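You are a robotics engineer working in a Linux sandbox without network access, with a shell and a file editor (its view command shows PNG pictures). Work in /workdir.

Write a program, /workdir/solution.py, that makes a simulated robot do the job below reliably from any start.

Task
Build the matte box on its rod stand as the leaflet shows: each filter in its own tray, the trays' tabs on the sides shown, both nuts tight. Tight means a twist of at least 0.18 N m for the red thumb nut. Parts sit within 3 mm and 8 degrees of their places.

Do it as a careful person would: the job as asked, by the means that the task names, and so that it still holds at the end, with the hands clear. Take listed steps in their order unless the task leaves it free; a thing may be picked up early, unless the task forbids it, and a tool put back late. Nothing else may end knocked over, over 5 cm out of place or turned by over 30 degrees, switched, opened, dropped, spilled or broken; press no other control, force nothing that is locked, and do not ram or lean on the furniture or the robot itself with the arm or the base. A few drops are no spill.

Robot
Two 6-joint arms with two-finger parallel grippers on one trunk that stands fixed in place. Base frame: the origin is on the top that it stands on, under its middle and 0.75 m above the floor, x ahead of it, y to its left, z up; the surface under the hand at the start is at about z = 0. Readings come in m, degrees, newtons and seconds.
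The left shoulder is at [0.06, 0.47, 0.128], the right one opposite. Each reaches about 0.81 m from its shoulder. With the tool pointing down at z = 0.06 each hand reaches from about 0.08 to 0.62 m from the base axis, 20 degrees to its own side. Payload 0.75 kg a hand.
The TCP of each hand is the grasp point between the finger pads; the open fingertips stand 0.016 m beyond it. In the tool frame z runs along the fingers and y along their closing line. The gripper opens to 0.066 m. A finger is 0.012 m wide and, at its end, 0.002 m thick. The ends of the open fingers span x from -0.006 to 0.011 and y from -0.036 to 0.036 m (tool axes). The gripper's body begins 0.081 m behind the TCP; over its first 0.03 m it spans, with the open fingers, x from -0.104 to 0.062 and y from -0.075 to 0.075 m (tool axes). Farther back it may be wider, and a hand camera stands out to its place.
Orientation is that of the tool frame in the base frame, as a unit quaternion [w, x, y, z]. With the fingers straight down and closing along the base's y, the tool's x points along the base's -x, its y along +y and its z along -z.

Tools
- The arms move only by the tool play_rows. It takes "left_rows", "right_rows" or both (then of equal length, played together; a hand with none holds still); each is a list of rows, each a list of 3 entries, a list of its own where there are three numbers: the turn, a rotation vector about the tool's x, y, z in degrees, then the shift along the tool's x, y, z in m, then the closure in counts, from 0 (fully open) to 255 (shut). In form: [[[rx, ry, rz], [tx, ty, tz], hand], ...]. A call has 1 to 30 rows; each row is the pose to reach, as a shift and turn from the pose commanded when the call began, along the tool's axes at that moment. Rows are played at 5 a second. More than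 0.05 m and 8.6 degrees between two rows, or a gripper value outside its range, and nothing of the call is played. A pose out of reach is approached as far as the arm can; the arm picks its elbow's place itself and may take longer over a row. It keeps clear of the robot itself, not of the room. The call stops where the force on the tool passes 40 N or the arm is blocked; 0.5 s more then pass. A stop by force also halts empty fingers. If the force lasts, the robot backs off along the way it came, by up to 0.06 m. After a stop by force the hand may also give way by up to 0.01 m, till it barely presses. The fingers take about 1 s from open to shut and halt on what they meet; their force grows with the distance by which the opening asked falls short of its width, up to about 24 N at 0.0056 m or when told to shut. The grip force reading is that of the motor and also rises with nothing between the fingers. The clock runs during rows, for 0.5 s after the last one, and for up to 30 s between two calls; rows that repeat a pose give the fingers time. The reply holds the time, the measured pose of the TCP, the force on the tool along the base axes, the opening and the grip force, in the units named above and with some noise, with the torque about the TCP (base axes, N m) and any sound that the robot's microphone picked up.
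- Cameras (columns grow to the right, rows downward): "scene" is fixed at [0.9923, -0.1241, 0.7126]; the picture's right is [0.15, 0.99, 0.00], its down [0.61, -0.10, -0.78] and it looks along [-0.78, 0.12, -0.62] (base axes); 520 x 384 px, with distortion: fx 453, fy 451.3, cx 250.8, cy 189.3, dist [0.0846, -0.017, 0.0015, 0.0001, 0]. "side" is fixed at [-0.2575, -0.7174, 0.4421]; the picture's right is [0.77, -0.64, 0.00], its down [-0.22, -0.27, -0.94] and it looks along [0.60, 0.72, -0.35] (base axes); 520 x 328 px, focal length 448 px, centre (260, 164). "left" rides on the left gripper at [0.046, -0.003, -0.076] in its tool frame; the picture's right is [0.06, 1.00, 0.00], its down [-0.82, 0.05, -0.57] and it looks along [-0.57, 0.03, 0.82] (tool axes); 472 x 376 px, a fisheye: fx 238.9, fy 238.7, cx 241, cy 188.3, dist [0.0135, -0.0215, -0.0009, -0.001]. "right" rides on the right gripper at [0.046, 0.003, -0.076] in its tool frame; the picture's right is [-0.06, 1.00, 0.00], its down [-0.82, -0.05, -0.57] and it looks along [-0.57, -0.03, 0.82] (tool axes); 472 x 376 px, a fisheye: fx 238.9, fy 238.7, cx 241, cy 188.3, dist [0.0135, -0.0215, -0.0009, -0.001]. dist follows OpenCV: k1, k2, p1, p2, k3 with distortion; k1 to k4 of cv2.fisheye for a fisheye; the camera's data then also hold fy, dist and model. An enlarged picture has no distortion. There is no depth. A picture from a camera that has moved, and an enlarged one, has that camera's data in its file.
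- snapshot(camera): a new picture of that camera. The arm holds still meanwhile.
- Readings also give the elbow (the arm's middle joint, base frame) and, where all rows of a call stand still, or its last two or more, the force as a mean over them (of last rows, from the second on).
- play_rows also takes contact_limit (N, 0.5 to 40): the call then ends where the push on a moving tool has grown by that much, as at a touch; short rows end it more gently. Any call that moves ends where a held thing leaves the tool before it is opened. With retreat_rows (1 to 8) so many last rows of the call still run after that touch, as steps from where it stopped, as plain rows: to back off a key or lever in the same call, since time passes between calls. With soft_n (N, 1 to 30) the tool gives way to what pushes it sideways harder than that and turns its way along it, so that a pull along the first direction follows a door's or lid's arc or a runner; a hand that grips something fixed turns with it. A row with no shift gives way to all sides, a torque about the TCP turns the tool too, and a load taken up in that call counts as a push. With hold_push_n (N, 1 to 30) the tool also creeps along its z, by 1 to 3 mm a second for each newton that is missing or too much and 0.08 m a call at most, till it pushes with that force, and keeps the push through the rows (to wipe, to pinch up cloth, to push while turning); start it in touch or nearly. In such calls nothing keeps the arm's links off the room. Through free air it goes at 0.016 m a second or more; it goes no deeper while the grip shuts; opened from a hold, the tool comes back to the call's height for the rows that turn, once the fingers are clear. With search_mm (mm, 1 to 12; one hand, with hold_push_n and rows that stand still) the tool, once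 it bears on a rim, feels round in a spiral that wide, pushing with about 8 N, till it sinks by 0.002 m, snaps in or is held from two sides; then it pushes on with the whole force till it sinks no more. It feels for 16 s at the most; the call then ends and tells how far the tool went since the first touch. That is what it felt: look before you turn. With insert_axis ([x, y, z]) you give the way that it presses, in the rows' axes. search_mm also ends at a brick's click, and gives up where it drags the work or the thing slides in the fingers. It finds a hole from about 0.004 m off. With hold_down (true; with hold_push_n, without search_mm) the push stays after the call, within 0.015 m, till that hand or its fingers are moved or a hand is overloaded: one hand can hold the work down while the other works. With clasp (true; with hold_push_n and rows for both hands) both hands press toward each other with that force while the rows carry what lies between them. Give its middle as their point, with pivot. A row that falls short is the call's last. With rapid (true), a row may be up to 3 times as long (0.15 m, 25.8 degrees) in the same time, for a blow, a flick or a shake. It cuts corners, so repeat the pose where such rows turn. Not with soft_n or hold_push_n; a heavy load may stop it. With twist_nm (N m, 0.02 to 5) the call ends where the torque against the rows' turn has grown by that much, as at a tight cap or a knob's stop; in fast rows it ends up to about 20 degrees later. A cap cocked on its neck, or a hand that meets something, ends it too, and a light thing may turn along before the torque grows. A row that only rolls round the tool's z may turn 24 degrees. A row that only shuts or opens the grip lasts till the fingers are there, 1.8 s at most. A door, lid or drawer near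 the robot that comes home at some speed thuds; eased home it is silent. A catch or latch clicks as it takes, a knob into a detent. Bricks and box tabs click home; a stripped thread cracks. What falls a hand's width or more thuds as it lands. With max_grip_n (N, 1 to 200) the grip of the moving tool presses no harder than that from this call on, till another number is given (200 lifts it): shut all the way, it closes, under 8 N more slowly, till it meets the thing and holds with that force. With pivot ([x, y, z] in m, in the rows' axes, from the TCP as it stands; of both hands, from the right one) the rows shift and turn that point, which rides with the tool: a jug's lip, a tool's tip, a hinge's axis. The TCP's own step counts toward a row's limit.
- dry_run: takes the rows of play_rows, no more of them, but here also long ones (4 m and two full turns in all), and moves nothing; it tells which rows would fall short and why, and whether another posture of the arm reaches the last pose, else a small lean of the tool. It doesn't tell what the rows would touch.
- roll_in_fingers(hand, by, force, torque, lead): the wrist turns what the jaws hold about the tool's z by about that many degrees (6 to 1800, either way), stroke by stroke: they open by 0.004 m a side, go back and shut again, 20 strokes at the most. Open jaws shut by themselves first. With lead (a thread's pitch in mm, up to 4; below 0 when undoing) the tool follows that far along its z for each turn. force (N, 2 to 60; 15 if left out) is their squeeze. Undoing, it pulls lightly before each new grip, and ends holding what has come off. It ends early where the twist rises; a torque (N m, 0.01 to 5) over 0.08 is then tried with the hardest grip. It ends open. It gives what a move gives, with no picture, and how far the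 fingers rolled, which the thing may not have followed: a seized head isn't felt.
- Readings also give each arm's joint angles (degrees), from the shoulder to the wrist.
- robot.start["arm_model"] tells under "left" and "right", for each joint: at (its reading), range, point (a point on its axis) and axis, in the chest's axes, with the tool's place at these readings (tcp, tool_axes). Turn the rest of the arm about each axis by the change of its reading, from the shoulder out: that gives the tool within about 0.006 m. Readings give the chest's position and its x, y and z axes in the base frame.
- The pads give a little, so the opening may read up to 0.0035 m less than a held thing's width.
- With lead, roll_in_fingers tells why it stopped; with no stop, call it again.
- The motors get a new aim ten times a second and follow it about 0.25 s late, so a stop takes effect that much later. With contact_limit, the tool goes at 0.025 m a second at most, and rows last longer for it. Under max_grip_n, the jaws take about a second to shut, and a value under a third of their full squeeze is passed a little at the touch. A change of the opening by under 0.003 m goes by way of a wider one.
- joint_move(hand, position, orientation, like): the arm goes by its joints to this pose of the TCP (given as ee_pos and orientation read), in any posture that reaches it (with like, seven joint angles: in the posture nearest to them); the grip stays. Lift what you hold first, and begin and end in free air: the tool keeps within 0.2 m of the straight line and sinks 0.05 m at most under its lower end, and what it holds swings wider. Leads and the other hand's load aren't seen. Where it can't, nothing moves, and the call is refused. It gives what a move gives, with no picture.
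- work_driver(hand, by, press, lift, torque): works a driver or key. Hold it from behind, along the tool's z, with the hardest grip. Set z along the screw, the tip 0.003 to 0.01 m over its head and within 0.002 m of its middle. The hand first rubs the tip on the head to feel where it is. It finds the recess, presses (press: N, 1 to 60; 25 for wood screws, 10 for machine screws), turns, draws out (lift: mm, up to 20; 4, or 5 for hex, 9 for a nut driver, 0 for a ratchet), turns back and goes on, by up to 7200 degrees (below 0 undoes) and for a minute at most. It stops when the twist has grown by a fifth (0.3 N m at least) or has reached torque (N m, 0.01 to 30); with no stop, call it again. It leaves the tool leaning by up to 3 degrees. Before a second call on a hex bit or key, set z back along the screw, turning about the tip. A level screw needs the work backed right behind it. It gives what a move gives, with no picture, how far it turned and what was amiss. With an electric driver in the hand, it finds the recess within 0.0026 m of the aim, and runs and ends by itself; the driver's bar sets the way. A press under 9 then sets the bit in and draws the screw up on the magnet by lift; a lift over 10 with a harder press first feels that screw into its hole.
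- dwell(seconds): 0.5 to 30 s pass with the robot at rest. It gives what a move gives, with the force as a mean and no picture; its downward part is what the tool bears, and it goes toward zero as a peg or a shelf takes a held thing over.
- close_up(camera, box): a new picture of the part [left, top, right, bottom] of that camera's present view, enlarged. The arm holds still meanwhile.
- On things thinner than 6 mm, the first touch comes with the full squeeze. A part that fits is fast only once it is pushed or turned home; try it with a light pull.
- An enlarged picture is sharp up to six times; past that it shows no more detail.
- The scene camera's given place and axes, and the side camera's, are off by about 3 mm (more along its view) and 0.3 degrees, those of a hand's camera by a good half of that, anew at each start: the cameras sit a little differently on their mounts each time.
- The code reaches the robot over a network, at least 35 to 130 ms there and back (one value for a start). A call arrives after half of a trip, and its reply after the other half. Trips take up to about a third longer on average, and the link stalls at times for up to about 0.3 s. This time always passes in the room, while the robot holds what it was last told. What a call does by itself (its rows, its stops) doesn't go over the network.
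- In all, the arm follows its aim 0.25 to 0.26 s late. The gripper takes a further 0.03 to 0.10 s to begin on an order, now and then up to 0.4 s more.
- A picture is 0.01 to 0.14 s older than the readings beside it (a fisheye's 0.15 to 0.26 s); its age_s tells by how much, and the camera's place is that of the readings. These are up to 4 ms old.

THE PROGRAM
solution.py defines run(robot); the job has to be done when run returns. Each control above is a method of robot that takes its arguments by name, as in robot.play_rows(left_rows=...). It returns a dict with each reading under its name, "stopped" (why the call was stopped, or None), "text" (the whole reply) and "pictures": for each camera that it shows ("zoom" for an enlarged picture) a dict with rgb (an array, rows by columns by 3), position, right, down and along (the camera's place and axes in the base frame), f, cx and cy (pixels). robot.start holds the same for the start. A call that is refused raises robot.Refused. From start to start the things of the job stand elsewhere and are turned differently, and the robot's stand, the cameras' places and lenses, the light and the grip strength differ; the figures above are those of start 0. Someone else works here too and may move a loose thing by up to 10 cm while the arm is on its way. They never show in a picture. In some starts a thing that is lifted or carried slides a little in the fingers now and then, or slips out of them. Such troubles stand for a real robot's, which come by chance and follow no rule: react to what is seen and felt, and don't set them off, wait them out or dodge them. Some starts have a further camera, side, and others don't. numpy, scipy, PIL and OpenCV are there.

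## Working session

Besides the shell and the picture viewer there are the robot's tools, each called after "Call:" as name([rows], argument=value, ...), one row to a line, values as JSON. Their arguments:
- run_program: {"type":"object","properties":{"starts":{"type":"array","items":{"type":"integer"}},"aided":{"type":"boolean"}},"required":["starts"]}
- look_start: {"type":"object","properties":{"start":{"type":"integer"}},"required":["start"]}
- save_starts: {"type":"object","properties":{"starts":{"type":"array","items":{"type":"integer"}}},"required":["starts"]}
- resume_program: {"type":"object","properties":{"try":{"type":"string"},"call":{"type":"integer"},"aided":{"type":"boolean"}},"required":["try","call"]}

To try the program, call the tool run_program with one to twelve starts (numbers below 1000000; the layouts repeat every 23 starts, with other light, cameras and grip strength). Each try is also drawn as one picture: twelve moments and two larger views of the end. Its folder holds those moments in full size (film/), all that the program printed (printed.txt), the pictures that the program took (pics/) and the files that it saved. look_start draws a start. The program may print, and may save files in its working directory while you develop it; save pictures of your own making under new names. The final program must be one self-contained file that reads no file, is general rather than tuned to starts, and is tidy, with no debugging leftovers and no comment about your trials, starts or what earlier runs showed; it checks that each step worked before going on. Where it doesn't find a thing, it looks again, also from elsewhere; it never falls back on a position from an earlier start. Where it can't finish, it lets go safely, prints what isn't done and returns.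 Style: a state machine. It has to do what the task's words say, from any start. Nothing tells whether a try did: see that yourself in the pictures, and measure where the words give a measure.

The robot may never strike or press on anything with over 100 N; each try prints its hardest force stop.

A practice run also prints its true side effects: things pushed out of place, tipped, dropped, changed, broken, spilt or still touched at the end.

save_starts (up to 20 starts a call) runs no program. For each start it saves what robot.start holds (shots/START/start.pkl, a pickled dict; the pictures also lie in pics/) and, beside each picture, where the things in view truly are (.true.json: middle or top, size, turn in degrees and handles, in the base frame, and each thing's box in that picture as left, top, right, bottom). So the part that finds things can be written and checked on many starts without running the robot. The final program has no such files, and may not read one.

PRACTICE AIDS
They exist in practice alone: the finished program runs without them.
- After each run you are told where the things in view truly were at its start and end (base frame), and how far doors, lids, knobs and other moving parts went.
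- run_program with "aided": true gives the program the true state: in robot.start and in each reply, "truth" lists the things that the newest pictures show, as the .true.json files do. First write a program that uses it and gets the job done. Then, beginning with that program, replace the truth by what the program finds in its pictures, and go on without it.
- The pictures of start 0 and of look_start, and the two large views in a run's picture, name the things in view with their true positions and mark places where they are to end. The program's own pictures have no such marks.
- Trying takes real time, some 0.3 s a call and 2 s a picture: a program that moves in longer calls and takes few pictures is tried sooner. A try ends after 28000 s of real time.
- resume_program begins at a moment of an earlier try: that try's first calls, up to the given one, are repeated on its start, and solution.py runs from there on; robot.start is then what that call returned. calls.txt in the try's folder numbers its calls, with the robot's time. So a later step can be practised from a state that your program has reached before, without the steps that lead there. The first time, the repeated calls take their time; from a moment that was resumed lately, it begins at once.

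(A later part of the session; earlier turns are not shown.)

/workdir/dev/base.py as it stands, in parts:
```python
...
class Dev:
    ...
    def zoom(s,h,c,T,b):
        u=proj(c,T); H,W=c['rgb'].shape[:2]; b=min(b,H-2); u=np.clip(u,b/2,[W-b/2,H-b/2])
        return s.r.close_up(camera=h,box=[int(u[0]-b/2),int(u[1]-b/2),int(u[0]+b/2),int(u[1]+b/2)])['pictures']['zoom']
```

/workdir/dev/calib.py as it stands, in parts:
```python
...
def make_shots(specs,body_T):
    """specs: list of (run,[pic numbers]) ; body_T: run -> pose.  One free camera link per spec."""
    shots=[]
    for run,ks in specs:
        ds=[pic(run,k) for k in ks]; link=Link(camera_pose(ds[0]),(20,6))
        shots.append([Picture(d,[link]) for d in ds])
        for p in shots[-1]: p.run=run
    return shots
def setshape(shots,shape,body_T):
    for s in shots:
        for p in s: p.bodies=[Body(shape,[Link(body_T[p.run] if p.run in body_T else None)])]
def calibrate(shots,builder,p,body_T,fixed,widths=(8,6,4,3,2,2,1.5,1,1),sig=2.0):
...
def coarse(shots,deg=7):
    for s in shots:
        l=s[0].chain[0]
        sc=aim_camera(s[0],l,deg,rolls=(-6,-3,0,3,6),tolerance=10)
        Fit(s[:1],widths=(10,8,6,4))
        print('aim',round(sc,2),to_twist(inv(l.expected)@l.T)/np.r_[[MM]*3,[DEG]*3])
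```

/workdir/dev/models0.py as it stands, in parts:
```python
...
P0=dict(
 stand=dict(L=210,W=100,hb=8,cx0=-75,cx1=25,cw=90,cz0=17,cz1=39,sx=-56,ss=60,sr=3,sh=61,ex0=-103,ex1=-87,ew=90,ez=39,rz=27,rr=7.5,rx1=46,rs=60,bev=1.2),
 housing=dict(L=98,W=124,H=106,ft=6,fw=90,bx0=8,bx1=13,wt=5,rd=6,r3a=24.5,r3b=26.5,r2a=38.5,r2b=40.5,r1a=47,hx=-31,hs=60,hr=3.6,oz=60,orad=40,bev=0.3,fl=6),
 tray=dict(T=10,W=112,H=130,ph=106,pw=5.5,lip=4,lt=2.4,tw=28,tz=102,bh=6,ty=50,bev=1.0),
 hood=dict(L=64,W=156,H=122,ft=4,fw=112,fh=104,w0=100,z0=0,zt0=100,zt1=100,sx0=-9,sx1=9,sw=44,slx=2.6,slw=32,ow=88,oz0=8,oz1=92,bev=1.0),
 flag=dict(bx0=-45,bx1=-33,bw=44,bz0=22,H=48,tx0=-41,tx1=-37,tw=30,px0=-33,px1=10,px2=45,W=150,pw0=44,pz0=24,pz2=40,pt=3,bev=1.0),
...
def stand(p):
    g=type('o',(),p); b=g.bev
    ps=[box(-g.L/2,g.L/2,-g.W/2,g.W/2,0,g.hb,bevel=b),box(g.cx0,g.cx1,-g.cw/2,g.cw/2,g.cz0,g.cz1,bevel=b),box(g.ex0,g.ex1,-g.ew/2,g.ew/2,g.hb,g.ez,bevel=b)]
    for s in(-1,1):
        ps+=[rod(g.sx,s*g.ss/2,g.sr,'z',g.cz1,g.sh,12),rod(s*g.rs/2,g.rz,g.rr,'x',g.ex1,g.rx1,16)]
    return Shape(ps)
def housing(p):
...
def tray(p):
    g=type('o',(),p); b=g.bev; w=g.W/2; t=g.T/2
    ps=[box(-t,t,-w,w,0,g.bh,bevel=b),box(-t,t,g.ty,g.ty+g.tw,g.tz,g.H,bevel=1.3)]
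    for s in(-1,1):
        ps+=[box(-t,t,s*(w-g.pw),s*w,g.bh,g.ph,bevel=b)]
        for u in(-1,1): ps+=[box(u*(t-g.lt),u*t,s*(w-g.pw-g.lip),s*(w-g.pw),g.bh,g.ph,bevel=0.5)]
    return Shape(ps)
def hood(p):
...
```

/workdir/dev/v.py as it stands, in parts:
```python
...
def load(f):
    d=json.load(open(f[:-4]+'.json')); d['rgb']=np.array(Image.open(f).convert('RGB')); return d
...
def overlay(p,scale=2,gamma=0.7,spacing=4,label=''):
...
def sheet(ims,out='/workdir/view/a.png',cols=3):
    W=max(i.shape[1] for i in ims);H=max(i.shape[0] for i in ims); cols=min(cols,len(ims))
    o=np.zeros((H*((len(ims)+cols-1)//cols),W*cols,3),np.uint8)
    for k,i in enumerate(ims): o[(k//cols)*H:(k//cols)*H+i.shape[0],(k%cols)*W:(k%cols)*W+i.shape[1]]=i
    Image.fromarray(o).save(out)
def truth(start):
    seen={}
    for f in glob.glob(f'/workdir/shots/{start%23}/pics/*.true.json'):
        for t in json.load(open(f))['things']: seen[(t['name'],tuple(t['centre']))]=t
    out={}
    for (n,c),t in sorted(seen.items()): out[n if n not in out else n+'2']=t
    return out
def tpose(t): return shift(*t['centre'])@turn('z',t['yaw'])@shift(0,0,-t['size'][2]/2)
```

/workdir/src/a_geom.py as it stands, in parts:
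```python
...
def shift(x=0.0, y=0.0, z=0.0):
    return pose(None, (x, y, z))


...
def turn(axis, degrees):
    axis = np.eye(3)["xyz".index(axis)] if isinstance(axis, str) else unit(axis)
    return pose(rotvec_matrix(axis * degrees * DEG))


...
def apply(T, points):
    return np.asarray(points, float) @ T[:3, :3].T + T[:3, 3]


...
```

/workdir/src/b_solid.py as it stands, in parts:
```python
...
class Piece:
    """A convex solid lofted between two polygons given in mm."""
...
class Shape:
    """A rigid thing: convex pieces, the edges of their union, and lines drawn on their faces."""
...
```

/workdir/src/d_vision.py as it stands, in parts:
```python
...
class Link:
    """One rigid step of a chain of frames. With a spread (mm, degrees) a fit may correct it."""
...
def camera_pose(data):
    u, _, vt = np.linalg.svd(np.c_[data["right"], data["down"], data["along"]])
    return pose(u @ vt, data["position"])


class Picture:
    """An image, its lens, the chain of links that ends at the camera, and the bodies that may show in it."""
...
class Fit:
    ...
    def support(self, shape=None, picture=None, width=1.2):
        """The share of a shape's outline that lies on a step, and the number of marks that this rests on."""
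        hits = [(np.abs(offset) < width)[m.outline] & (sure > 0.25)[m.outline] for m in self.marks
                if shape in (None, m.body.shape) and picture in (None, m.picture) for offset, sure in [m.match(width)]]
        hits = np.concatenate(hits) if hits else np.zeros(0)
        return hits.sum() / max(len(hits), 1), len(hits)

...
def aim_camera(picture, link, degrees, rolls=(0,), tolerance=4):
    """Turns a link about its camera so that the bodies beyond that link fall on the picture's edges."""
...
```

Call:
run_program(starts=[5,6,7,8,15,19,9,0], aided=true)

```text
start 5: the program ran to its end; ended at 9 s after 11 calls; force stops 0; side effects: none; picture: runs/010_start5/film.png
truly, at the start (base frame, m): filter housing middle [0.381, 0.252, 0.064], turned 124.0 degrees; blue filter tray middle [0.206, 0.08, 0.076], turned -90.0 degrees; yellow filter tray middle [0.184, 0.138, 0.076], turned 90.0 degrees; grey square filter middle [0.195, 0.242, 0.061], turned -90.0 degrees; orange square filter middle [0.195, 0.192, 0.061], turned -90.0 degrees; lens hood middle [0.142, -0.347, 0.072], turned -104.0 degrees; top flag middle [0.365, -0.342, 0.035], turned -90.0 degrees; red thumb nut middle [0.351, -0.092, 0.018], turned -146.0 degrees; red thumb nut middle [0.386, 0.038, 0.018], turned 134.0 degrees; rod stand middle [0.245, -0.075, 0.042], turned -90.0 degrees; matte box kit board middle [0.355, -0.07, 0.024], turned -90.0 degrees; matte box leaflet middle [0.516, -0.07, 0.144], turned -90.0 degrees
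truly, at the end (base frame, m): filter housing middle [0.381, 0.252, 0.064], turned 124.0 degrees; blue filter tray middle [0.206, 0.08, 0.076], turned -90.0 degrees; yellow filter tray middle [0.184, 0.138, 0.076], turned 90.0 degrees; grey square filter middle [0.195, 0.242, 0.061], turned -90.0 degrees; orange square filter middle [0.195, 0.192, 0.061], turned -90.0 degrees; lens hood middle [0.142, -0.347, 0.072], turned -104.0 degrees; top flag middle [0.365, -0.342, 0.035], turned -90.0 degrees; red thumb nut middle [0.351, -0.092, 0.018], turned -146.0 degrees; red thumb nut middle [0.386, 0.038, 0.018], turned 134.0 degrees; matte box leaflet middle [0.516, -0.07, 0.144], turned -90.0 degrees; rod stand middle [0.245, -0.075, 0.042], turned -90.0 degrees; matte box kit board middle [0.355, -0.07, 0.024], turned -90.0 degrees

start 6: the program ran to its end; ended at 8 s after 14 calls; force stops 0; side effects: none; picture: runs/010_start6/film.png
truly, at the start (base frame, m): filter housing middle [0.446, 0.27, 0.064], turned -13.0 degrees; blue filter tray middle [0.256, 0.08, 0.076], turned -90.0 degrees; yellow filter tray middle [0.234, 0.138, 0.076], turned 90.0 degrees; grey square filter middle [0.245, 0.242, 0.061], turned -90.0 degrees; orange square filter middle [0.245, 0.192, 0.061], turned -90.0 degrees; lens hood middle [0.201, -0.318, 0.072], turned 109.0 degrees; top flag middle [0.397, -0.274, 0.019], turned -175.0 degrees; red thumb nut middle [0.288, -0.215, 0.018], turned 142.0 degrees; red thumb nut middle [0.129, -0.167, 0.007], turned 12.0 degrees; rod stand middle [0.295, -0.075, 0.042], turned -90.0 degrees; matte box kit board middle [0.405, -0.07, 0.024], turned -90.0 degrees; matte box leaflet middle [0.566, -0.07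, 0.144], turned -90.0 degrees
truly, at the end (base frame, m): filter housing middle [0.446, 0.27, 0.064], turned -13.0 degrees; blue filter tray middle [0.256, 0.08, 0.076], turned -90.0 degrees; yellow filter tray middle [0.234, 0.138, 0.076], turned 90.0 degrees; grey square filter middle [0.245, 0.242, 0.061], turned -90.0 degrees; orange square filter middle [0.245, 0.192, 0.061], turned -90.0 degrees; lens hood middle [0.201, -0.318, 0.072], turned 109.0 degrees; top flag middle [0.397, -0.274, 0.019], turned -175.0 degrees; red thumb nut middle [0.288, -0.215, 0.018], turned 142.0 degrees; red thumb nut middle [0.129, -0.167, 0.007], turned 12.0 degrees; rod stand middle [0.295, -0.075, 0.042], turned -90.0 degrees; matte box kit board middle [0.405, -0.07, 0.024], turned -90.0 degrees; matte box leaflet middle [0.566, -0.07, 0.144], turned -90.0 degrees

start 7: the program ran to its end; ended at 8 s after 9 calls; force stops 0; side effects: none; picture: runs/010_start7/film.png
truly, at the start (base frame, m): filter housing middle [0.338, 0.185, 0.064], turned 0.0 degrees; blue filter tray middle [0.206, 0.13, 0.076], turned -90.0 degrees; yellow filter tray middle [0.184, 0.188, 0.076], turned 90.0 degrees; grey square filter middle [0.195, 0.292, 0.061], turned -90.0 degrees; orange square filter middle [0.195, 0.242, 0.061], turned -90.0 degrees; lens hood middle [0.16, -0.246, 0.072], turned 48.0 degrees; top flag middle [0.318, -0.294, 0.035], turned -4.0 degrees; red thumb nut middle [0.329, 0.013, 0.018], turned -67.0 degrees; red thumb nut middle [0.377, -0.185, 0.018], turned -165.0 degrees; rod stand middle [0.245, -0.025, 0.042], turned -90.0 degrees; matte box kit board middle [0.355, -0.02, 0.024], turned -90.0 degrees; matte box leaflet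 middle [0.516, -0.02, 0.144], turned -90.0 degrees
truly, at the end (base frame, m): filter housing middle [0.338, 0.185, 0.064], turned 0.0 degrees; blue filter tray middle [0.206, 0.13, 0.076], turned -90.0 degrees; yellow filter tray middle [0.184, 0.188, 0.076], turned 90.0 degrees; grey square filter middle [0.195, 0.292, 0.061], turned -90.0 degrees; orange square filter middle [0.195, 0.242, 0.061], turned -90.0 degrees; lens hood middle [0.16, -0.246, 0.072], turned 48.0 degrees; top flag middle [0.318, -0.294, 0.035], turned -4.0 degrees; red thumb nut middle [0.329, 0.013, 0.018], turned -67.0 degrees; red thumb nut middle [0.377, -0.185, 0.018], turned -165.0 degrees; matte box leaflet middle [0.516, -0.02, 0.144], turned -90.0 degrees; rod stand middle [0.245, -0.025, 0.042], turned -90.0 degrees

start 8: the program ran to its end; ended at 9 s after 13 calls; force stops 0; side effects: none; picture: runs/010_start8/film.png
truly, at the start (base frame, m): filter housing middle [0.488, 0.173, 0.064], turned 108.0 degrees; blue filter tray middle [0.306, 0.03, 0.076], turned -90.0 degrees; yellow filter tray middle [0.284, 0.088, 0.076], turned 90.0 degrees; grey square filter middle [0.295, 0.192, 0.061], turned -90.0 degrees; orange square filter middle [0.295, 0.142, 0.061], turned -90.0 degrees; lens hood middle [0.215, -0.399, 0.072], turned 53.0 degrees; top flag middle [0.457, -0.475, 0.009], turned -89.0 degrees; red thumb nut middle [0.183, -0.277, 0.01], turned -50.0 degrees; red thumb nut middle [0.25, -0.26, 0.018], turned -171.0 degrees; rod stand middle [0.345, -0.125, 0.042], turned -90.0 degrees; matte box kit board middle [0.455, -0.12, 0.024], turned -90.0 degrees; matte box leaflet middle [0.616, -0.12, 0.144], turned -90.0 degrees
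truly, at the end (base frame, m): filter housing middle [0.488, 0.173, 0.064], turned 108.0 degrees; blue filter tray middle [0.306, 0.03, 0.076], turned -90.0 degrees; yellow filter tray middle [0.284, 0.088, 0.076], turned 90.0 degrees; grey square filter middle [0.295, 0.192, 0.061], turned -90.0 degrees; orange square filter middle [0.295, 0.142, 0.061], turned -90.0 degrees; lens hood middle [0.215, -0.399, 0.072], turned 53.0 degrees; top flag middle [0.457, -0.475, 0.009], turned -89.0 degrees; red thumb nut middle [0.183, -0.277, 0.01], turned -50.0 degrees; red thumb nut middle [0.25, -0.26, 0.018], turned -171.0 degrees; rod stand middle [0.345, -0.125, 0.042], turned -90.0 degrees; matte box kit board middle [0.455, -0.12, 0.024], turned -90.0 degrees; matte box leaflet middle [0.616, -0.12, 0.144], turned -90.0 degrees

start 15: the program ran to its end; ended at 10 s after 13 calls; force stops 0; side effects: none; picture: runs/010_start15/film.png
truly, at the start (base frame, m): filter housing middle [0.491, 0.268, 0.064], turned -178.0 degrees; blue filter tray middle [0.256, 0.08, 0.076], turned -90.0 degrees; yellow filter tray middle [0.234, 0.138, 0.076], turned 90.0 degrees; grey square filter middle [0.245, 0.242, 0.061], turned -90.0 degrees; orange square filter middle [0.245, 0.192, 0.061], turned -90.0 degrees; lens hood middle [0.167, -0.327, 0.072], turned 10.0 degrees; top flag middle [0.371, -0.317, 0.028], turned -12.0 degrees; red thumb nut middle [0.231, -0.215, 0.018], turned -109.0 degrees; red thumb nut middle [0.241, -0.286, 0.018], turned 83.0 degrees; rod stand middle [0.295, -0.075, 0.042], turned -90.0 degrees; matte box kit board middle [0.405, -0.07, 0.024], turned -90.0 degrees; matte box leaflet middle [0.566, -0.07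, 0.144], turned -90.0 degrees
truly, at the end (base frame, m): filter housing middle [0.491, 0.268, 0.064], turned -178.0 degrees; blue filter tray middle [0.256, 0.08, 0.076], turned -90.0 degrees; yellow filter tray middle [0.234, 0.138, 0.076], turned 90.0 degrees; grey square filter middle [0.245, 0.242, 0.061], turned -90.0 degrees; orange square filter middle [0.245, 0.192, 0.061], turned -90.0 degrees; lens hood middle [0.167, -0.327, 0.072], turned 10.0 degrees; top flag middle [0.371, -0.317, 0.028], turned -12.0 degrees; red thumb nut middle [0.231, -0.215, 0.018], turned -109.0 degrees; red thumb nut middle [0.241, -0.286, 0.018], turned 83.0 degrees; rod stand middle [0.295, -0.075, 0.042], turned -90.0 degrees; matte box kit board middle [0.405, -0.07, 0.024], turned -90.0 degrees; matte box leaflet middle [0.566, -0.07, 0.144], turned -90.0 degrees

start 19: the program ran to its end; ended at 9 s after 13 calls; force stops 0; side effects: none; picture: runs/010_start19/film.png
truly, at the start (base frame, m): filter housing middle [0.411, 0.268, 0.065], turned 119.0 degrees; blue filter tray middle [0.256, 0.08, 0.076], turned -90.0 degrees; yellow filter tray middle [0.234, 0.138, 0.076], turned 90.0 degrees; grey square filter middle [0.245, 0.242, 0.061], turned -90.0 degrees; orange square filter middle [0.245, 0.192, 0.061], turned -90.0 degrees; lens hood middle [0.126, -0.237, 0.07], turned -53.0 degrees; top flag middle [0.41, -0.426, 0.022], turned 63.0 degrees; red thumb nut middle [0.286, -0.349, 0.018], turned 8.0 degrees; red thumb nut middle [0.202, -0.004, 0.018], turned 24.0 degrees; rod stand middle [0.295, -0.075, 0.042], turned -90.0 degrees; matte box kit board middle [0.405, -0.07, 0.024], turned -90.0 degrees; matte box leaflet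 middle [0.566, -0.07, 0.144], turned -90.0 degrees
truly, at the end (base frame, m): filter housing middle [0.411, 0.268, 0.065], turned 119.0 degrees; blue filter tray middle [0.256, 0.08, 0.076], turned -90.0 degrees; yellow filter tray middle [0.234, 0.138, 0.076], turned 90.0 degrees; grey square filter middle [0.245, 0.242, 0.061], turned -90.0 degrees; orange square filter middle [0.245, 0.192, 0.061], turned -90.0 degrees; lens hood middle [0.126, -0.237, 0.07], turned -53.0 degrees; top flag middle [0.41, -0.426, 0.022], turned 63.0 degrees; red thumb nut middle [0.286, -0.349, 0.018], turned 8.0 degrees; red thumb nut middle [0.202, -0.004, 0.018], turned 24.0 degrees; rod stand middle [0.295, -0.075, 0.042], turned -90.0 degrees; matte box kit board middle [0.405, -0.07, 0.024], turned -90.0 degrees; matte box leaflet middle [0.566, -0.07, 0.144], turned -90.0 degrees

start 9: the program ran to its end; ended at 8 s after 13 calls; force stops 0; side effects: none; picture: runs/010_start9/film.png
truly, at the start (base frame, m): filter housing middle [0.484, 0.214, 0.064], turned -29.0 degrees; blue filter tray middle [0.306, 0.03, 0.076], turned -90.0 degrees; yellow filter tray middle [0.284, 0.088, 0.076], turned 90.0 degrees; grey square filter middle [0.295, 0.192, 0.061], turned -90.0 degrees; orange square filter middle [0.295, 0.142, 0.061], turned -90.0 degrees; lens hood middle [0.228, -0.294, 0.072], turned 87.0 degrees; top flag middle [0.271, -0.445, 0.012], turned -70.0 degrees; red thumb nut middle [0.489, 0.033, 0.018], turned 165.0 degrees; red thumb nut middle [0.463, -0.3, 0.018], turned -116.0 degrees; rod stand middle [0.345, -0.125, 0.042], turned -90.0 degrees; matte box kit board middle [0.455, -0.12, 0.024], turned -90.0 degrees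; matte box leaflet middle [0.616, -0.12, 0.144], turned -90.0 degrees
truly, at the end (base frame, m): filter housing middle [0.484, 0.214, 0.064], turned -29.0 degrees; blue filter tray middle [0.306, 0.03, 0.076], turned -90.0 degrees; yellow filter tray middle [0.284, 0.088, 0.076], turned 90.0 degrees; grey square filter middle [0.295, 0.192, 0.061], turned -90.0 degrees; orange square filter middle [0.295, 0.142, 0.061], turned -90.0 degrees; lens hood middle [0.228, -0.294, 0.072], turned 87.0 degrees; top flag middle [0.271, -0.445, 0.012], turned -70.0 degrees; red thumb nut middle [0.489, 0.033, 0.018], turned 165.0 degrees; red thumb nut middle [0.463, -0.3, 0.018], turned -116.0 degrees; rod stand middle [0.345, -0.125, 0.042], turned -90.0 degrees; matte box kit board middle [0.455, -0.12, 0.024], turned -90.0 degrees; matte box leaflet middle [0.616, -0.12, 0.144], turned -90.0 degrees

start 0: the program ran to its end; ended at 8 s after 14 calls; force stops 0; side effects: none; picture: runs/010_start0/film.png
truly, at the start (base frame, m): filter housing middle [0.484, 0.279, 0.064], turned -92.0 degrees; blue filter tray middle [0.256, 0.08, 0.076], turned -90.0 degrees; yellow filter tray middle [0.234, 0.138, 0.076], turned 90.0 degrees; grey square filter middle [0.245, 0.242, 0.061], turned -90.0 degrees; orange square filter middle [0.245, 0.192, 0.061], turned -90.0 degrees; lens hood middle [0.156, -0.339, 0.072], turned -105.0 degrees; top flag middle [0.415, -0.342, 0.035], turned -90.0 degrees; red thumb nut middle [0.385, -0.092, 0.018], turned -67.0 degrees; red thumb nut middle [0.169, -0.033, 0.018], turned 107.0 degrees; rod stand middle [0.295, -0.075, 0.042], turned -90.0 degrees; matte box kit board middle [0.405, -0.07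, 0.024], turned -90.0 degrees; matte box leaflet middle [0.566, -0.07, 0.144], turned -90.0 degrees
truly, at the end (base frame, m): filter housing middle [0.484, 0.279, 0.064], turned -92.0 degrees; blue filter tray middle [0.256, 0.08, 0.076], turned -90.0 degrees; yellow filter tray middle [0.234, 0.138, 0.076], turned 90.0 degrees; grey square filter middle [0.245, 0.242, 0.061], turned -90.0 degrees; orange square filter middle [0.245, 0.192, 0.061], turned -90.0 degrees; lens hood middle [0.156, -0.339, 0.072], turned -105.0 degrees; top flag middle [0.415, -0.342, 0.035], turned -90.0 degrees; red thumb nut middle [0.385, -0.092, 0.018], turned -67.0 degrees; red thumb nut middle [0.169, -0.033, 0.018], turned 107.0 degrees; rod stand middle [0.295, -0.075, 0.042], turned -90.0 degrees; matte box kit board middle [0.405, -0.07, 0.024], turned -90.0 degrees; matte box leaflet middle [0.566, -0.07, 0.144], turned -90.0 degrees
```

```bash
cd /workdir; cat > /tmp/t.py <<'E'
exec(open('/workdir/dev/v.py').read())
DS={}
for r in sorted(glob.glob('runs/009_*')+glob.glob('runs/010_*')):
    L=json.load(open(r+'/log.json')); fs=sorted(glob.glob(r+'/pics/*zoom.png')); assert len(L)==len(fs)
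    for (n,c),f in zip(L,fs): DS.setdefault(n,[]).append((int(r.split('start')[1]),c,'/workdir/'+f))
json.dump(DS,open('dev/ds1.json','w')); print({k:len(v) for k,v in DS.items()})
sheet([cv2.resize(load(f)['rgb'],(300,300),interpolation=cv2.INTER_AREA) for n in('leaflet','top flag') for s,c,f in DS[n]],cols=6)
E
python3 /tmp/t.py; grep wall runs/010*/log.txt
```

```text
{'leaflet': 9, 'rod stand': 16, 'lens hood': 15, 'top flag': 7, 'blue filter tray': 16, 'filter housing': 11}
runs/010_start0/log.txt:wall 1798020300.194567 24.76905632019043
runs/010_start15/log.txt:wall 1798020297.9598417 24.656808137893677
runs/010_start19/log.txt:wall 1798020335.6928852 18.4886577129364
runs/010_start5/log.txt:wall 1798020297.8542395 21.91851782798767
runs/010_start6/log.txt:wall 1798020339.174566 17.90367841720581
runs/010_start7/log.txt:wall 1798020338.941918 14.81289267539978
runs/010_start8/log.txt:wall 1798020302.1182163 24.381995677947998
runs/010_start9/log.txt:wall 1798020342.5954375 18.559776067733765
```

View /workdir/view/a.png

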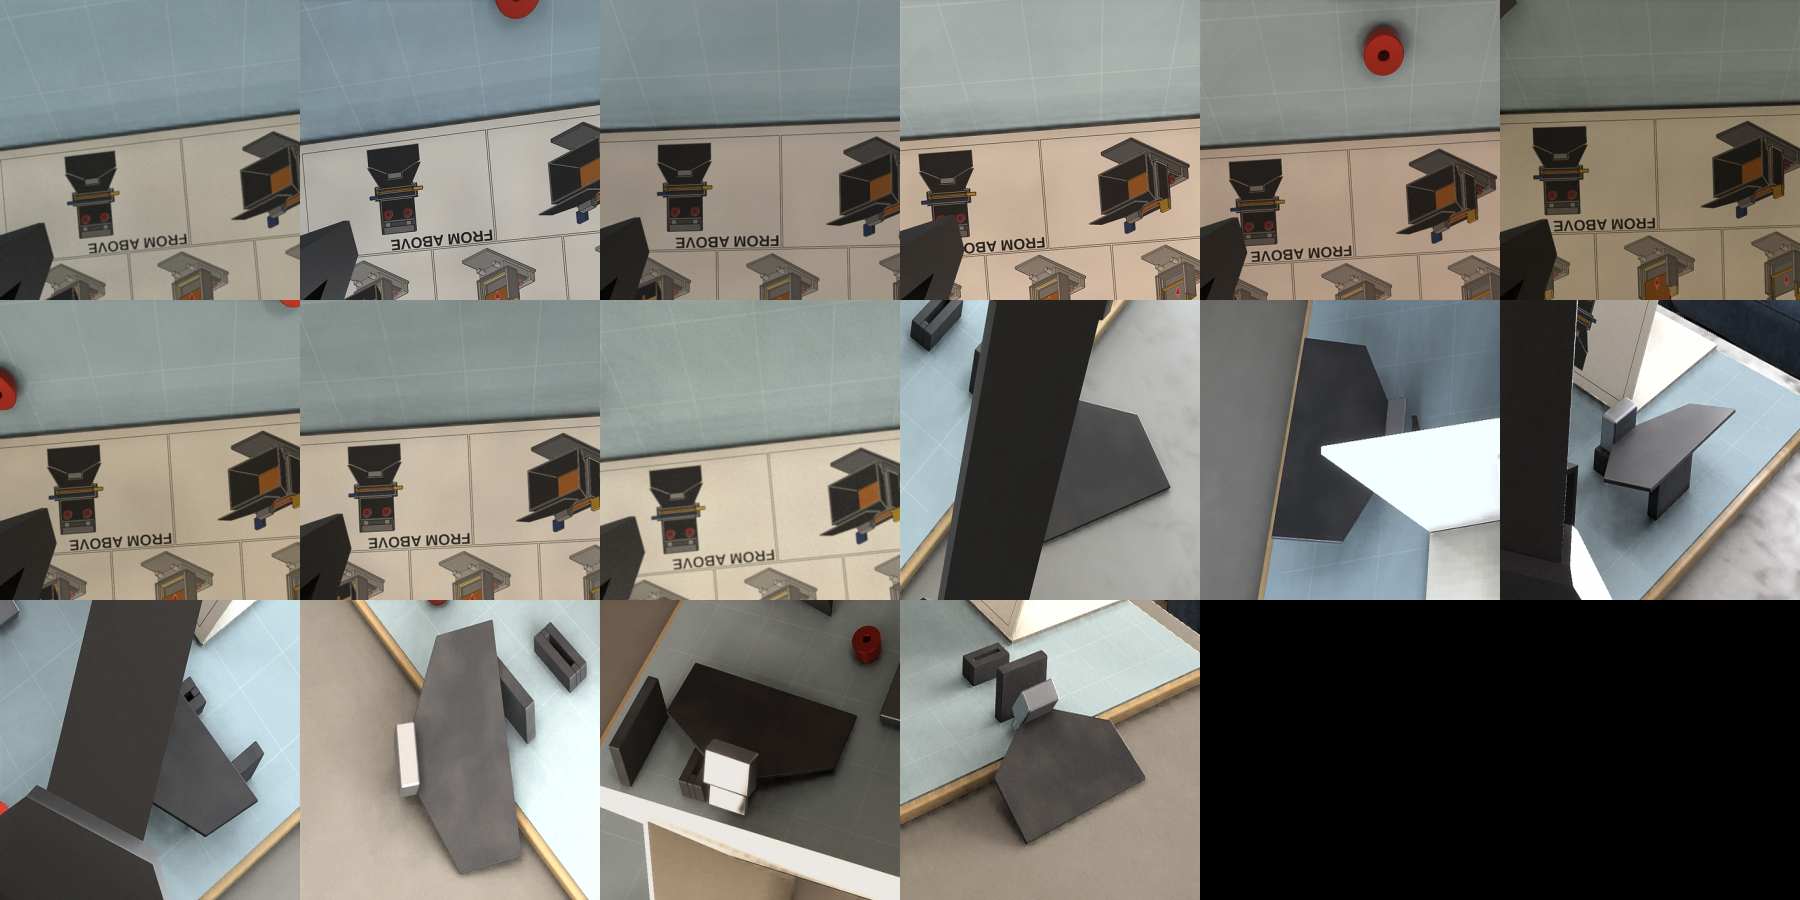

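```bash
cd /workdir; cat >> dev/calib.py <<'E'
DS=json.load(open('/workdir/dev/ds1.json'))
def fixed_shots(name,BT,maxtilt=1,off=np.eye(4)):
    shots=[]
    for s,c,f in DS[name]:
        t=truth(s)[name]
        if t['tilt']>maxtilt: continue
        d=load(f); link=Link(camera_pose(d),((4,4,6),0.5) if name in('rod stand','blue filter tray') else ((8,8,8),0.7)); p=Picture(d,[link]); p.run=('s',s); BT[p.run]=tpose(t)@off; shots.append([p])
    return shots
def coarse2(shots,thr=0.35):
    out=[]
    for s in shots:
        aim_camera(s[0],s[0].chain[0],0.9,tolerance=6); f=Fit(s,widths=(6,4,3)); sup=f.support(width=3)[0]
        if sup>thr: out.append(s)
    print('kept',len(out),'of',len(shots)); return out
E
cat > /tmp/t.py <<'E'
exec(open('/workdir/dev/calib.py').read())
BT={5:tpose(truth(0)['rod stand']),7:tpose(truth(12)['rod stand'])}
p=dict(P0['stand'],ss=52,sx=-55,rx1=50,cw=86,ew=80)
fs=fixed_shots('rod stand',BT); setshape(fs,stand(p),BT); fs=coarse2(fs)
p=calibrate(fs,stand,p,BT,['L','W','sh','bev','sr','rr'],widths=(8,6,5,4,3,2,2,1.5,1),sig=4)
shots=make_shots([(5,[4,5]),(5,[9,10]),(5,[13,14]),(7,[9,10,11])],BT)
setshape(shots,stand(p),BT); coarse(shots)
p=calibrate(fs+shots,stand,p,BT,['L','W','sh','bev'],widths=(5,4,3,2,2,1.5,1,1))
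sheet([overlay(s[0],1) for s in shots+fs[:4]],cols=4)
E
python3 /tmp/t.py
```

```text
kept 15 of 16
hb=13.00(0.07), cx0=-73.81(0.09), cx1=32.32(0.08), cw=95.57(0.10), cz0=19.24(0.09), cz1=41.82(0.08), sx=-51.14(0.09), ss=56.21(0.14), ex0=-105.49(0.09), ex1=-86.64(0.10), ew=88.78(0.15), ez=41.49(0.10), rz=30.22(0.09), rx1=55.86(0.11), rs=60.25(0.13)
aim 0.43 [ 4.77  13.377 -7.886  2.101 -5.101  2.344]
aim 0.39 [ 2.314  5.364 -1.395 -0.414 -4.093  2.068]
aim 0.47 [ 2.556 -0.238 -6.822  1.896 -1.93   3.493]
aim 0.39 [-3.199  6.285 -3.369 -2.465  1.789  1.425]
hb=13.40(0.06), cx0=-74.05(0.07), cx1=32.33(0.06), cw=96.21(0.06), cz0=19.67(0.06), cz1=42.19(0.06), sx=-50.74(0.08), ss=56.51(0.07), sr=2.70(0.03), ex0=-105.67(0.08), ex1=-86.79(0.08), ew=89.57(0.10), ez=41.68(0.07), rz=30.74(0.06), rr=7.20(0.02), rx1=56.31(0.07), rs=60.62(0.05)
```

View /workdir/view/a.png

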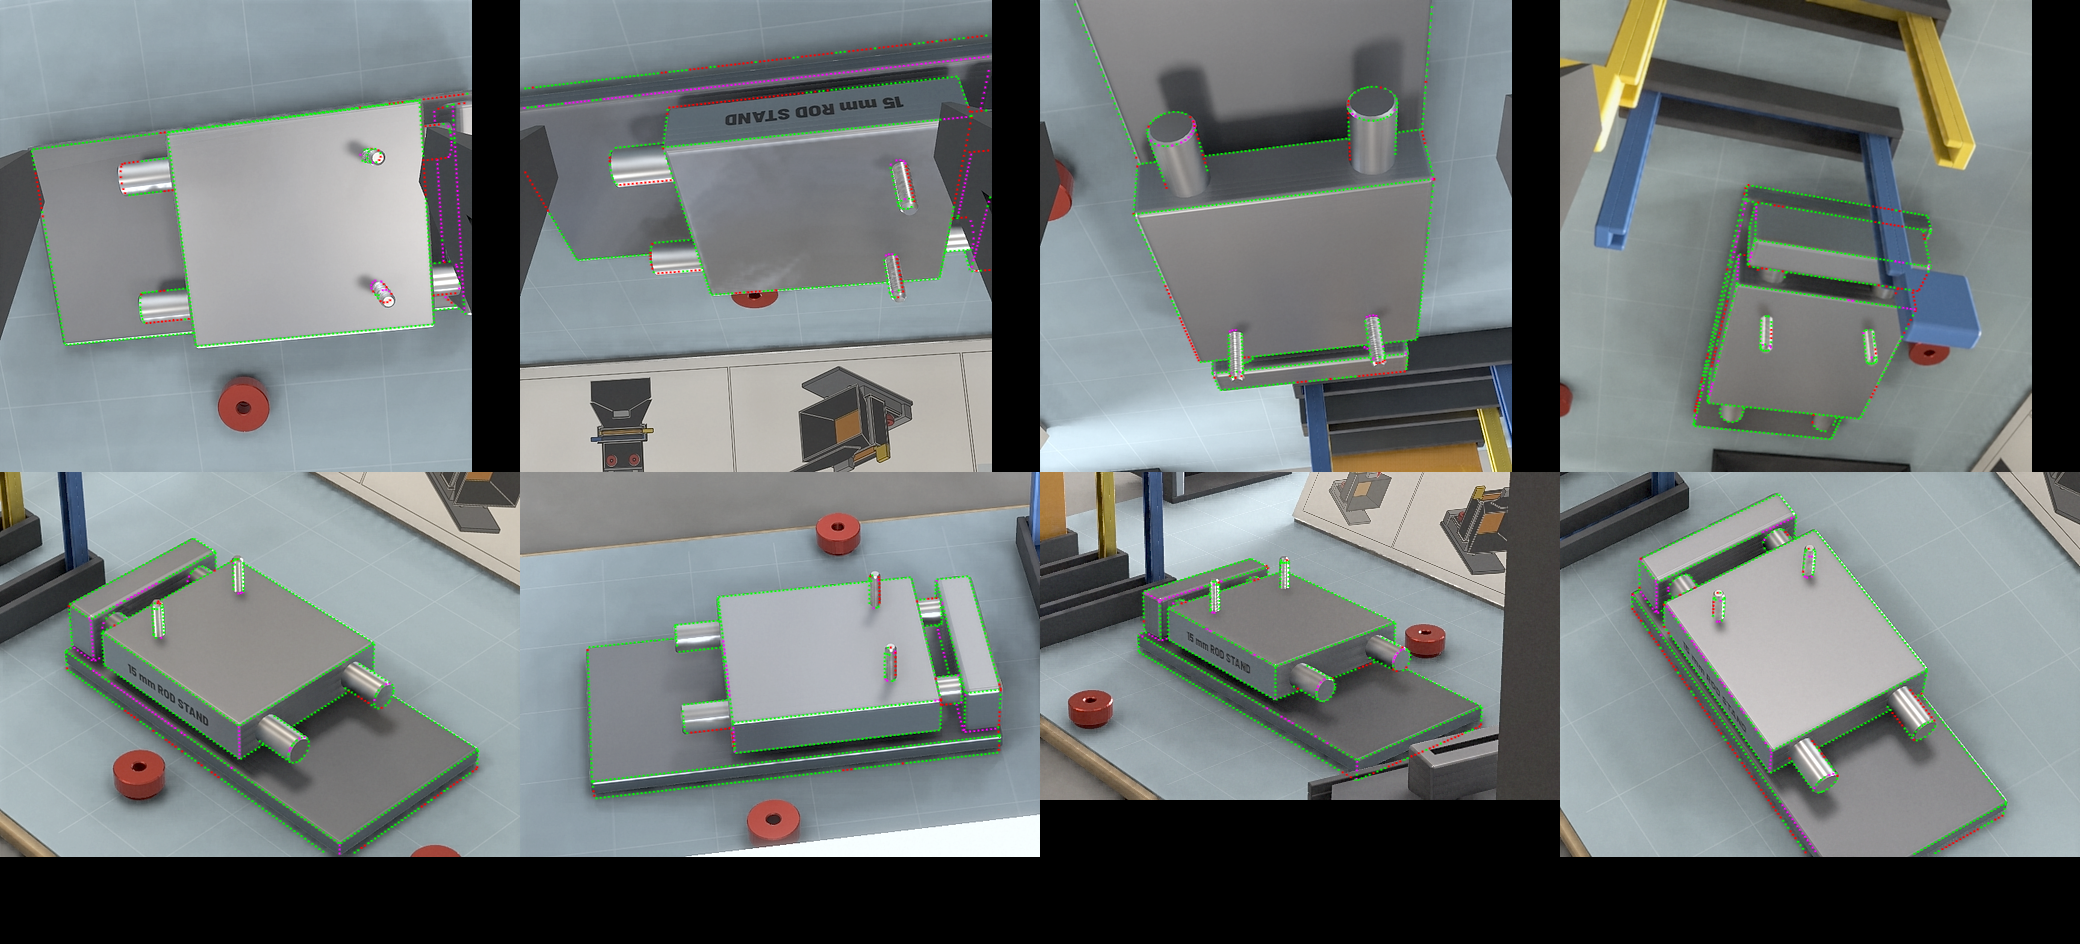

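```bash
cd /workdir; cat > /tmp/t.py <<'E'
exec(open('/workdir/dev/calib.py').read())
BT={5:tpose(truth(0)['rod stand']),7:tpose(truth(12)['rod stand'])}
p=dict(P0['stand'],hb=12,cx0=-73.5,cx1=32,cw=95.5,cz0=18.5,cz1=41,sx=-50.3,ss=56,ex0=-105,ex1=-86,ew=89,ez=40.5,rz=29.5,rx1=56,rs=60,sh=60.5)
fs=fixed_shots('rod stand',BT); setshape(fs,stand(p),BT); fs=coarse2(fs)
shots=make_shots([(5,[4,5]),(5,[9,10]),(5,[13,14]),(7,[9,10,11])],BT)
setshape(shots,stand(p),BT); coarse(shots)
for bev in (0.6,1.2,2.0):
    p['bev']=bev
    p=calibrate(fs+shots,stand,p,BT,['hb','rs','bev'],widths=(3,2,1.5,1,1,1))
    print(bev,Fit([q for s in fs+shots for q in s],widths=(1,)).support(width=0.7))
E
python3 /tmp/t.py
cat > /tmp/t2.py <<'E'
exec(open('/workdir/dev/calib.py').read())
BT={5:tpose(truth(0)['filter housing'])}
p=dict(P0['housing'])
fs=fixed_shots('filter housing',BT); setshape(fs,housing(p),BT); fs=coarse2(fs)
shots=make_shots([(5,[35,36]),(5,[39]),(5,[43])],BT)
setshape(shots,housing(p),BT); coarse(shots)
p=calibrate(fs+shots,housing,p,BT,['L','W','H','bev'],widths=(8,6,5,4,3,2,2,1.5,1),sig=3)
sheet([overlay(s[0],1.3,0.5) for s in shots+fs[:3]],cols=3)
E
python3 /tmp/t2.py
```

```text
kept 15 of 16
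aim 0.44 [ 6.004 13.216 -5.932  2.139 -5.372  2.238]
aim 0.38 [ 1.865  3.88   0.362 -0.592 -4.033  2.114]
aim 0.48 [ 2.421 -0.387 -5.833  2.009 -1.906  3.52 ]
aim 0.41 [-4.758  6.516 -1.493 -2.417  2.013  1.435]
L=208.34(0.19), W=99.14(0.08), cx0=-73.33(0.09), cx1=31.96(0.07), cw=95.15(0.08), cz0=19.17(0.06), cz1=41.13(0.05), sx=-50.22(0.08), ss=56.10(0.07), sr=2.65(0.03), sh=61.26(0.11), ex0=-104.50(0.11), ex1=-86.22(0.10), ew=88.84(0.11), ez=40.68(0.07), rz=29.80(0.06), rr=7.30(0.02), rx1=55.61(0.08)
0.6 (np.float64(0.6265678449258837), 5262)
L=208.52(0.19), W=99.40(0.09), cx0=-73.43(0.09), cx1=32.00(0.07), cw=95.32(0.08), cz0=19.06(0.06), cz1=41.31(0.05), sx=-50.22(0.08), ss=56.00(0.07), sr=2.65(0.03), sh=61.26(0.11), ex0=-104.56(0.11), ex1=-86.02(0.10), ew=89.00(0.11), ez=40.90(0.07), rz=29.83(0.06), rr=7.23(0.02), rx1=55.44(0.08)
1.2 (np.float64(0.6256684491978609), 5236)
L=209.00(0.19), W=99.87(0.09), cx0=-73.65(0.09), cx1=32.13(0.07), cw=95.65(0.08), cz0=18.91(0.06), cz1=41.61(0.05), sx=-50.28(0.08), ss=55.98(0.07), sr=2.67(0.03), sh=61.40(0.11), ex0=-104.74(0.11), ex1=-85.79(0.10), ew=89.28(0.11), ez=41.24(0.07), rz=29.88(0.06), rr=7.21(0.02), rx1=55.34(0.09)
2.0 (np.float64(0.6160015275921329), 5237)
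kept 9 of 10
aim 0.55 [-0.218 -6.414 -0.749 -2.085 -1.96  -0.624]
aim 0.55 [-1.44  -3.649 -4.96  -1.207 -1.923 -0.806]
aim 0.48 [ 2.132  0.032 -5.789  1.325 -1.211  0.37 ]
ft=6.12(0.09), fw=91.77(0.11), bx0=8.73(0.04), bx1=13.50(0.04), wt=4.60(0.06), rd=7.14(0.06), r3a=26.78(0.06), r3b=27.30(0.05), r2a=41.08(0.06), r2b=41.29(0.05), r1a=48.91(0.06), hx=-32.05(0.15), hs=56.88(0.30), hr=3.56(0.11), oz=59.10(0.08), orad=40.00(0.06), fl=5.98(0.11)
```

View /workdir/view/a.png

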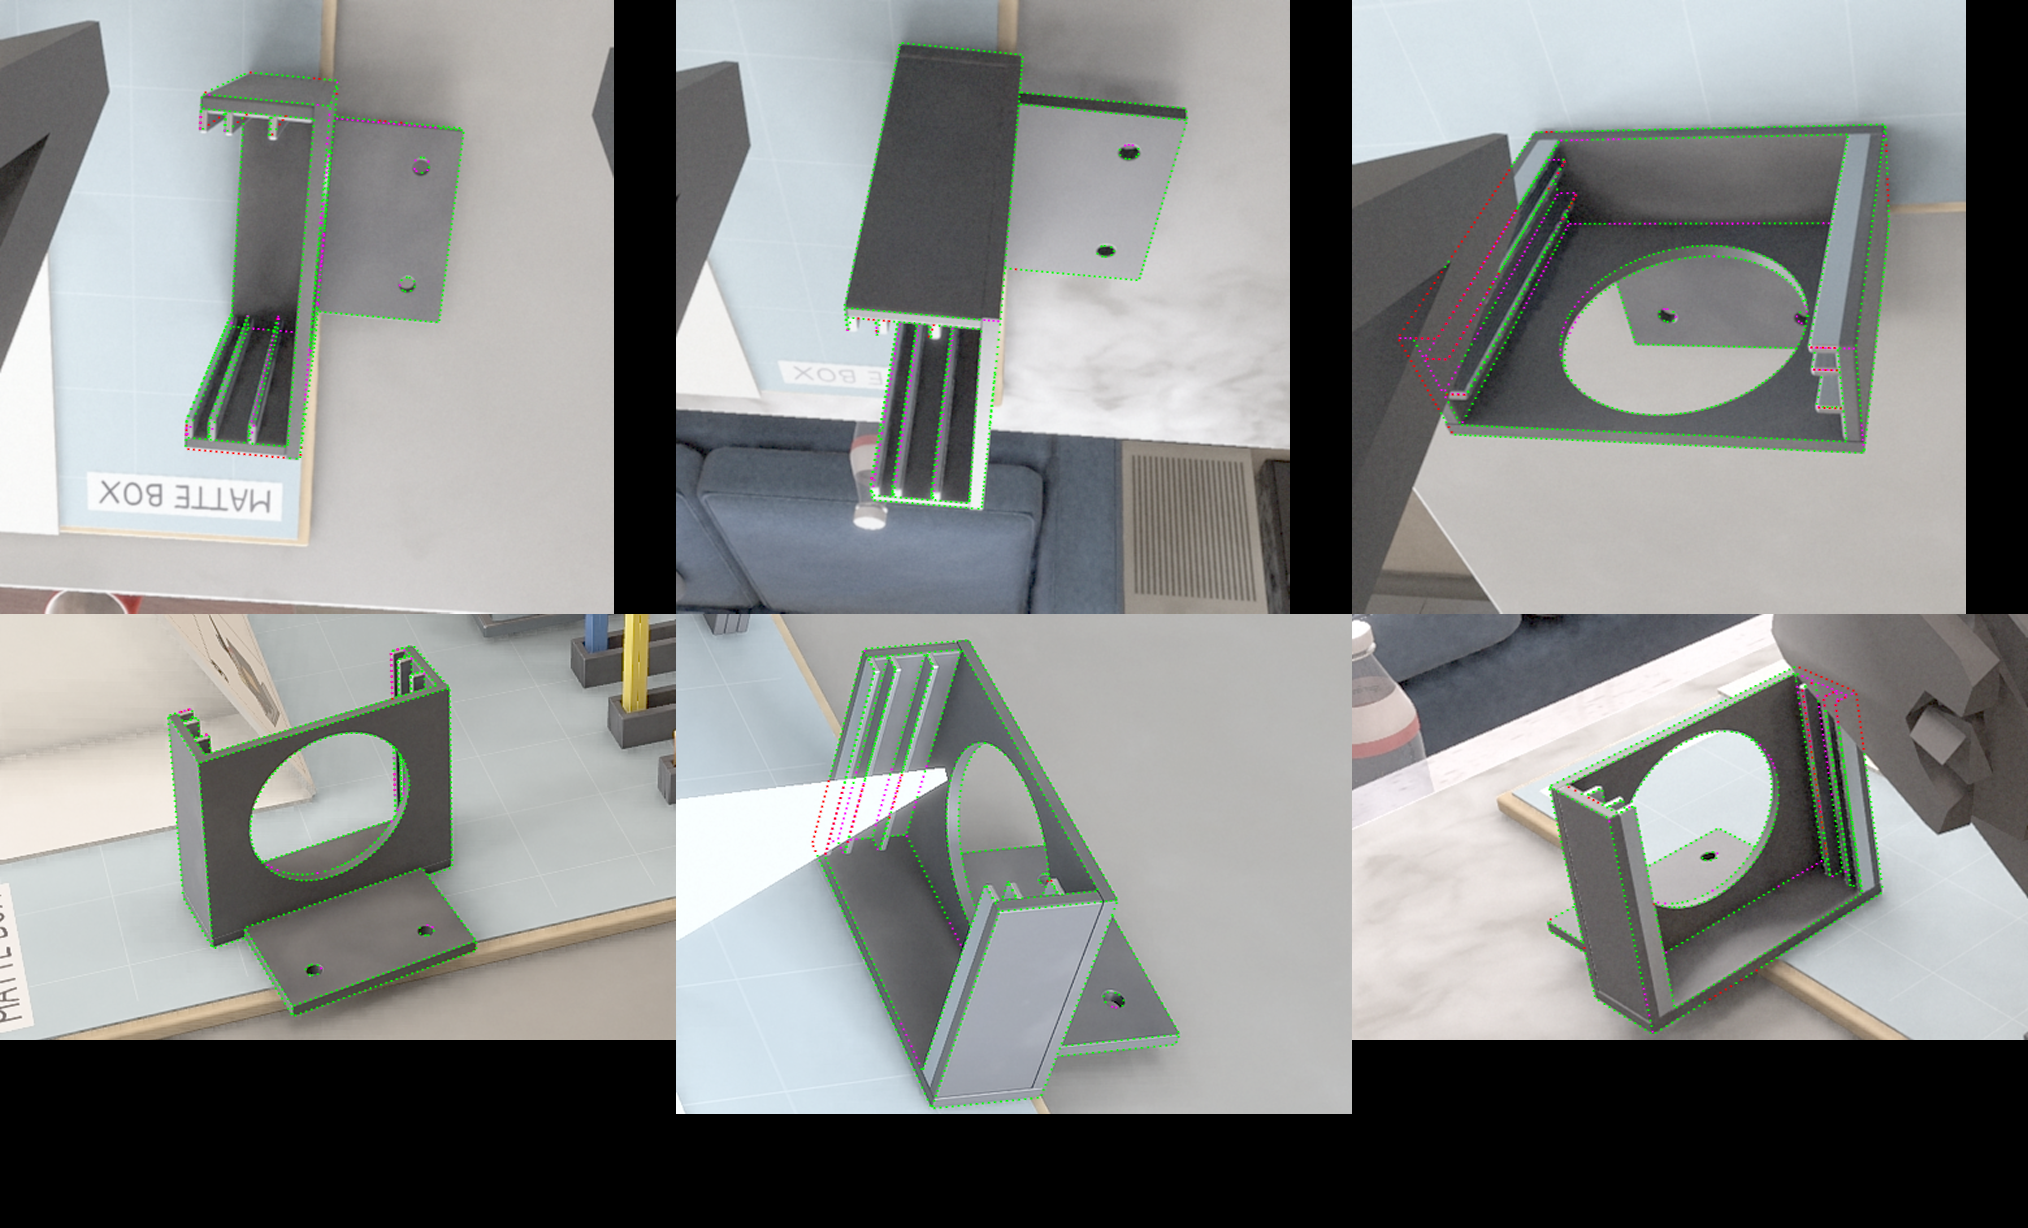

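```bash
cd /workdir
cat >> dev/models0.py <<'E'
P0['board']=dict(rl=122,rw=20,rh=24,rt=4.5,fl=110,fw=14,fh=24,ft=4.5,bx=-160,y1=150,y2=208,y3=262,y4=312)
def rack(x,y,l,w,h,t,**o):
    return [box(x-l/2,x+l/2,y-w/2,y-w/2+t,0,h,**o),box(x-l/2,x+l/2,y+w/2-t,y+w/2,0,h,**o),box(x-l/2,x-l/2+t,y-w/2+t,y+w/2-t,0,h,**o),box(x+l/2-t,x+l/2,y-w/2+t,y+w/2-t,0,h,**o)]
def trays(p):
    g=type('o',(),p); ps=[]
    for y,a in((g.y1,-90),(g.y2,90)):
        T=shift(g.bx,y,0)@turn('z',a)
        for q in tray(p).pieces:
            v=apply(T,q.points/MM); n=len(v)//2; ps.append(Piece(v[:n],v[n:],bevel=q.bevel/MM))
        ps+=rack(g.bx,y,g.rl,g.rw,g.rh,g.rt,bevel=.5)
    for y in(g.y3,g.y4): ps+=rack(g.bx,y,g.fl,g.fw,g.fh,g.ft,bevel=.5)+[box(g.bx-50,g.bx+50,y-2,y+2,0,100,bevel=.4)]
    return Shape(ps)
E
cat > /tmp/t2.py <<'E'
exec(open('/workdir/dev/calib.py').read())
bp=lambda s:shift(*truth(s)['matte box kit board']['centre'][:2],0.011)
BT={7:bp(12)}
p=dict(P0['tray'],**P0['board'])
fs=fixed_shots('blue filter tray',BT)
for k in BT:
    if k!=7: BT[k]=bp(k[1])
setshape(fs,trays(p),BT); fs=coarse2(fs)
shots=make_shots([(7,[9,10,11]),(7,[16,17,18,19]),(7,[22])],BT)
setshape(shots,trays(p),BT); coarse(shots)
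p=calibrate(fs+shots,trays,p,BT,['T','H','bev','bx','y1','y2','y3','y4'],widths=(5,4,3,2,2,1.5,1),sig=3)
ims=[overlay(q,1.2,0.6) for q in [shots[1][0],shots[1][1],fs[0][0],fs[5][0]]]
BT={7:tpose(truth(12)['lens hood'])}
p=dict(P0['hood'])
fs=fixed_shots('lens hood',BT); setshape(fs,hood(p),BT); fs=coarse2(fs,0.25)
shots=make_shots([(7,[27,28]),(7,[33]),(7,[38]),(7,[43])],BT)
setshape(shots,hood(p),BT); coarse(shots)
p=calibrate(fs+shots,hood,p,BT,['L','W','H','bev'],widths=(8,6,5,4,3,2,2,1.5,1),sig=3)
sheet(ims+[overlay(s[0],1.2,0.5) for s in shots+fs[:1]],cols=3)
E
python3 /tmp/t2.py
```

```text
kept 15 of 16
aim 0.36 [-7.466  2.962  2.562 -3.198  2.526  1.56 ]
aim 0.51 [-4.187  0.304 -4.707 -1.836 -0.438  5.77 ]
aim 0.39 [-11.022  11.009   0.703   3.501  -1.513   1.752]
W=111.85(0.05), ph=106.03(0.04), pw=4.40(0.10), lip=5.08(0.10), lt=2.34(0.03), tw=26.66(0.05), tz=101.79(0.05), bh=5.35(0.11), ty=51.04(0.04), rl=123.87(0.08), rw=21.42(0.04), rh=19.69(0.03), rt=4.92(0.03), fl=111.92(0.14), fw=15.52(0.10), fh=19.55(0.06), ft=5.09(0.08)
kept 12 of 12
aim 0.52 [-20.18    8.458  -2.577   3.758   4.033   1.235]
aim 0.42 [ 2.709 -8.086 -0.851 -3.099 -3.853 -0.844]
aim 0.52 [12.957  6.184  1.414 -0.847 -5.346 -1.093]
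aim 0.44 [ 1.388 -3.743  2.232 -3.646  0.438  3.323]
ft=3.59(0.03), fw=111.77(0.13), fh=99.48(0.08), w0=91.61(0.16), z0=-0.02(0.13), zt0=98.05(0.12), zt1=107.86(0.08), sx0=-7.77(0.05), sx1=11.44(0.05), sw=43.84(0.07), slx=2.26(0.05), slw=32.78(0.22), ow=86.90(0.26), oz0=0.79(0.26), oz1=99.39(0.13)
```

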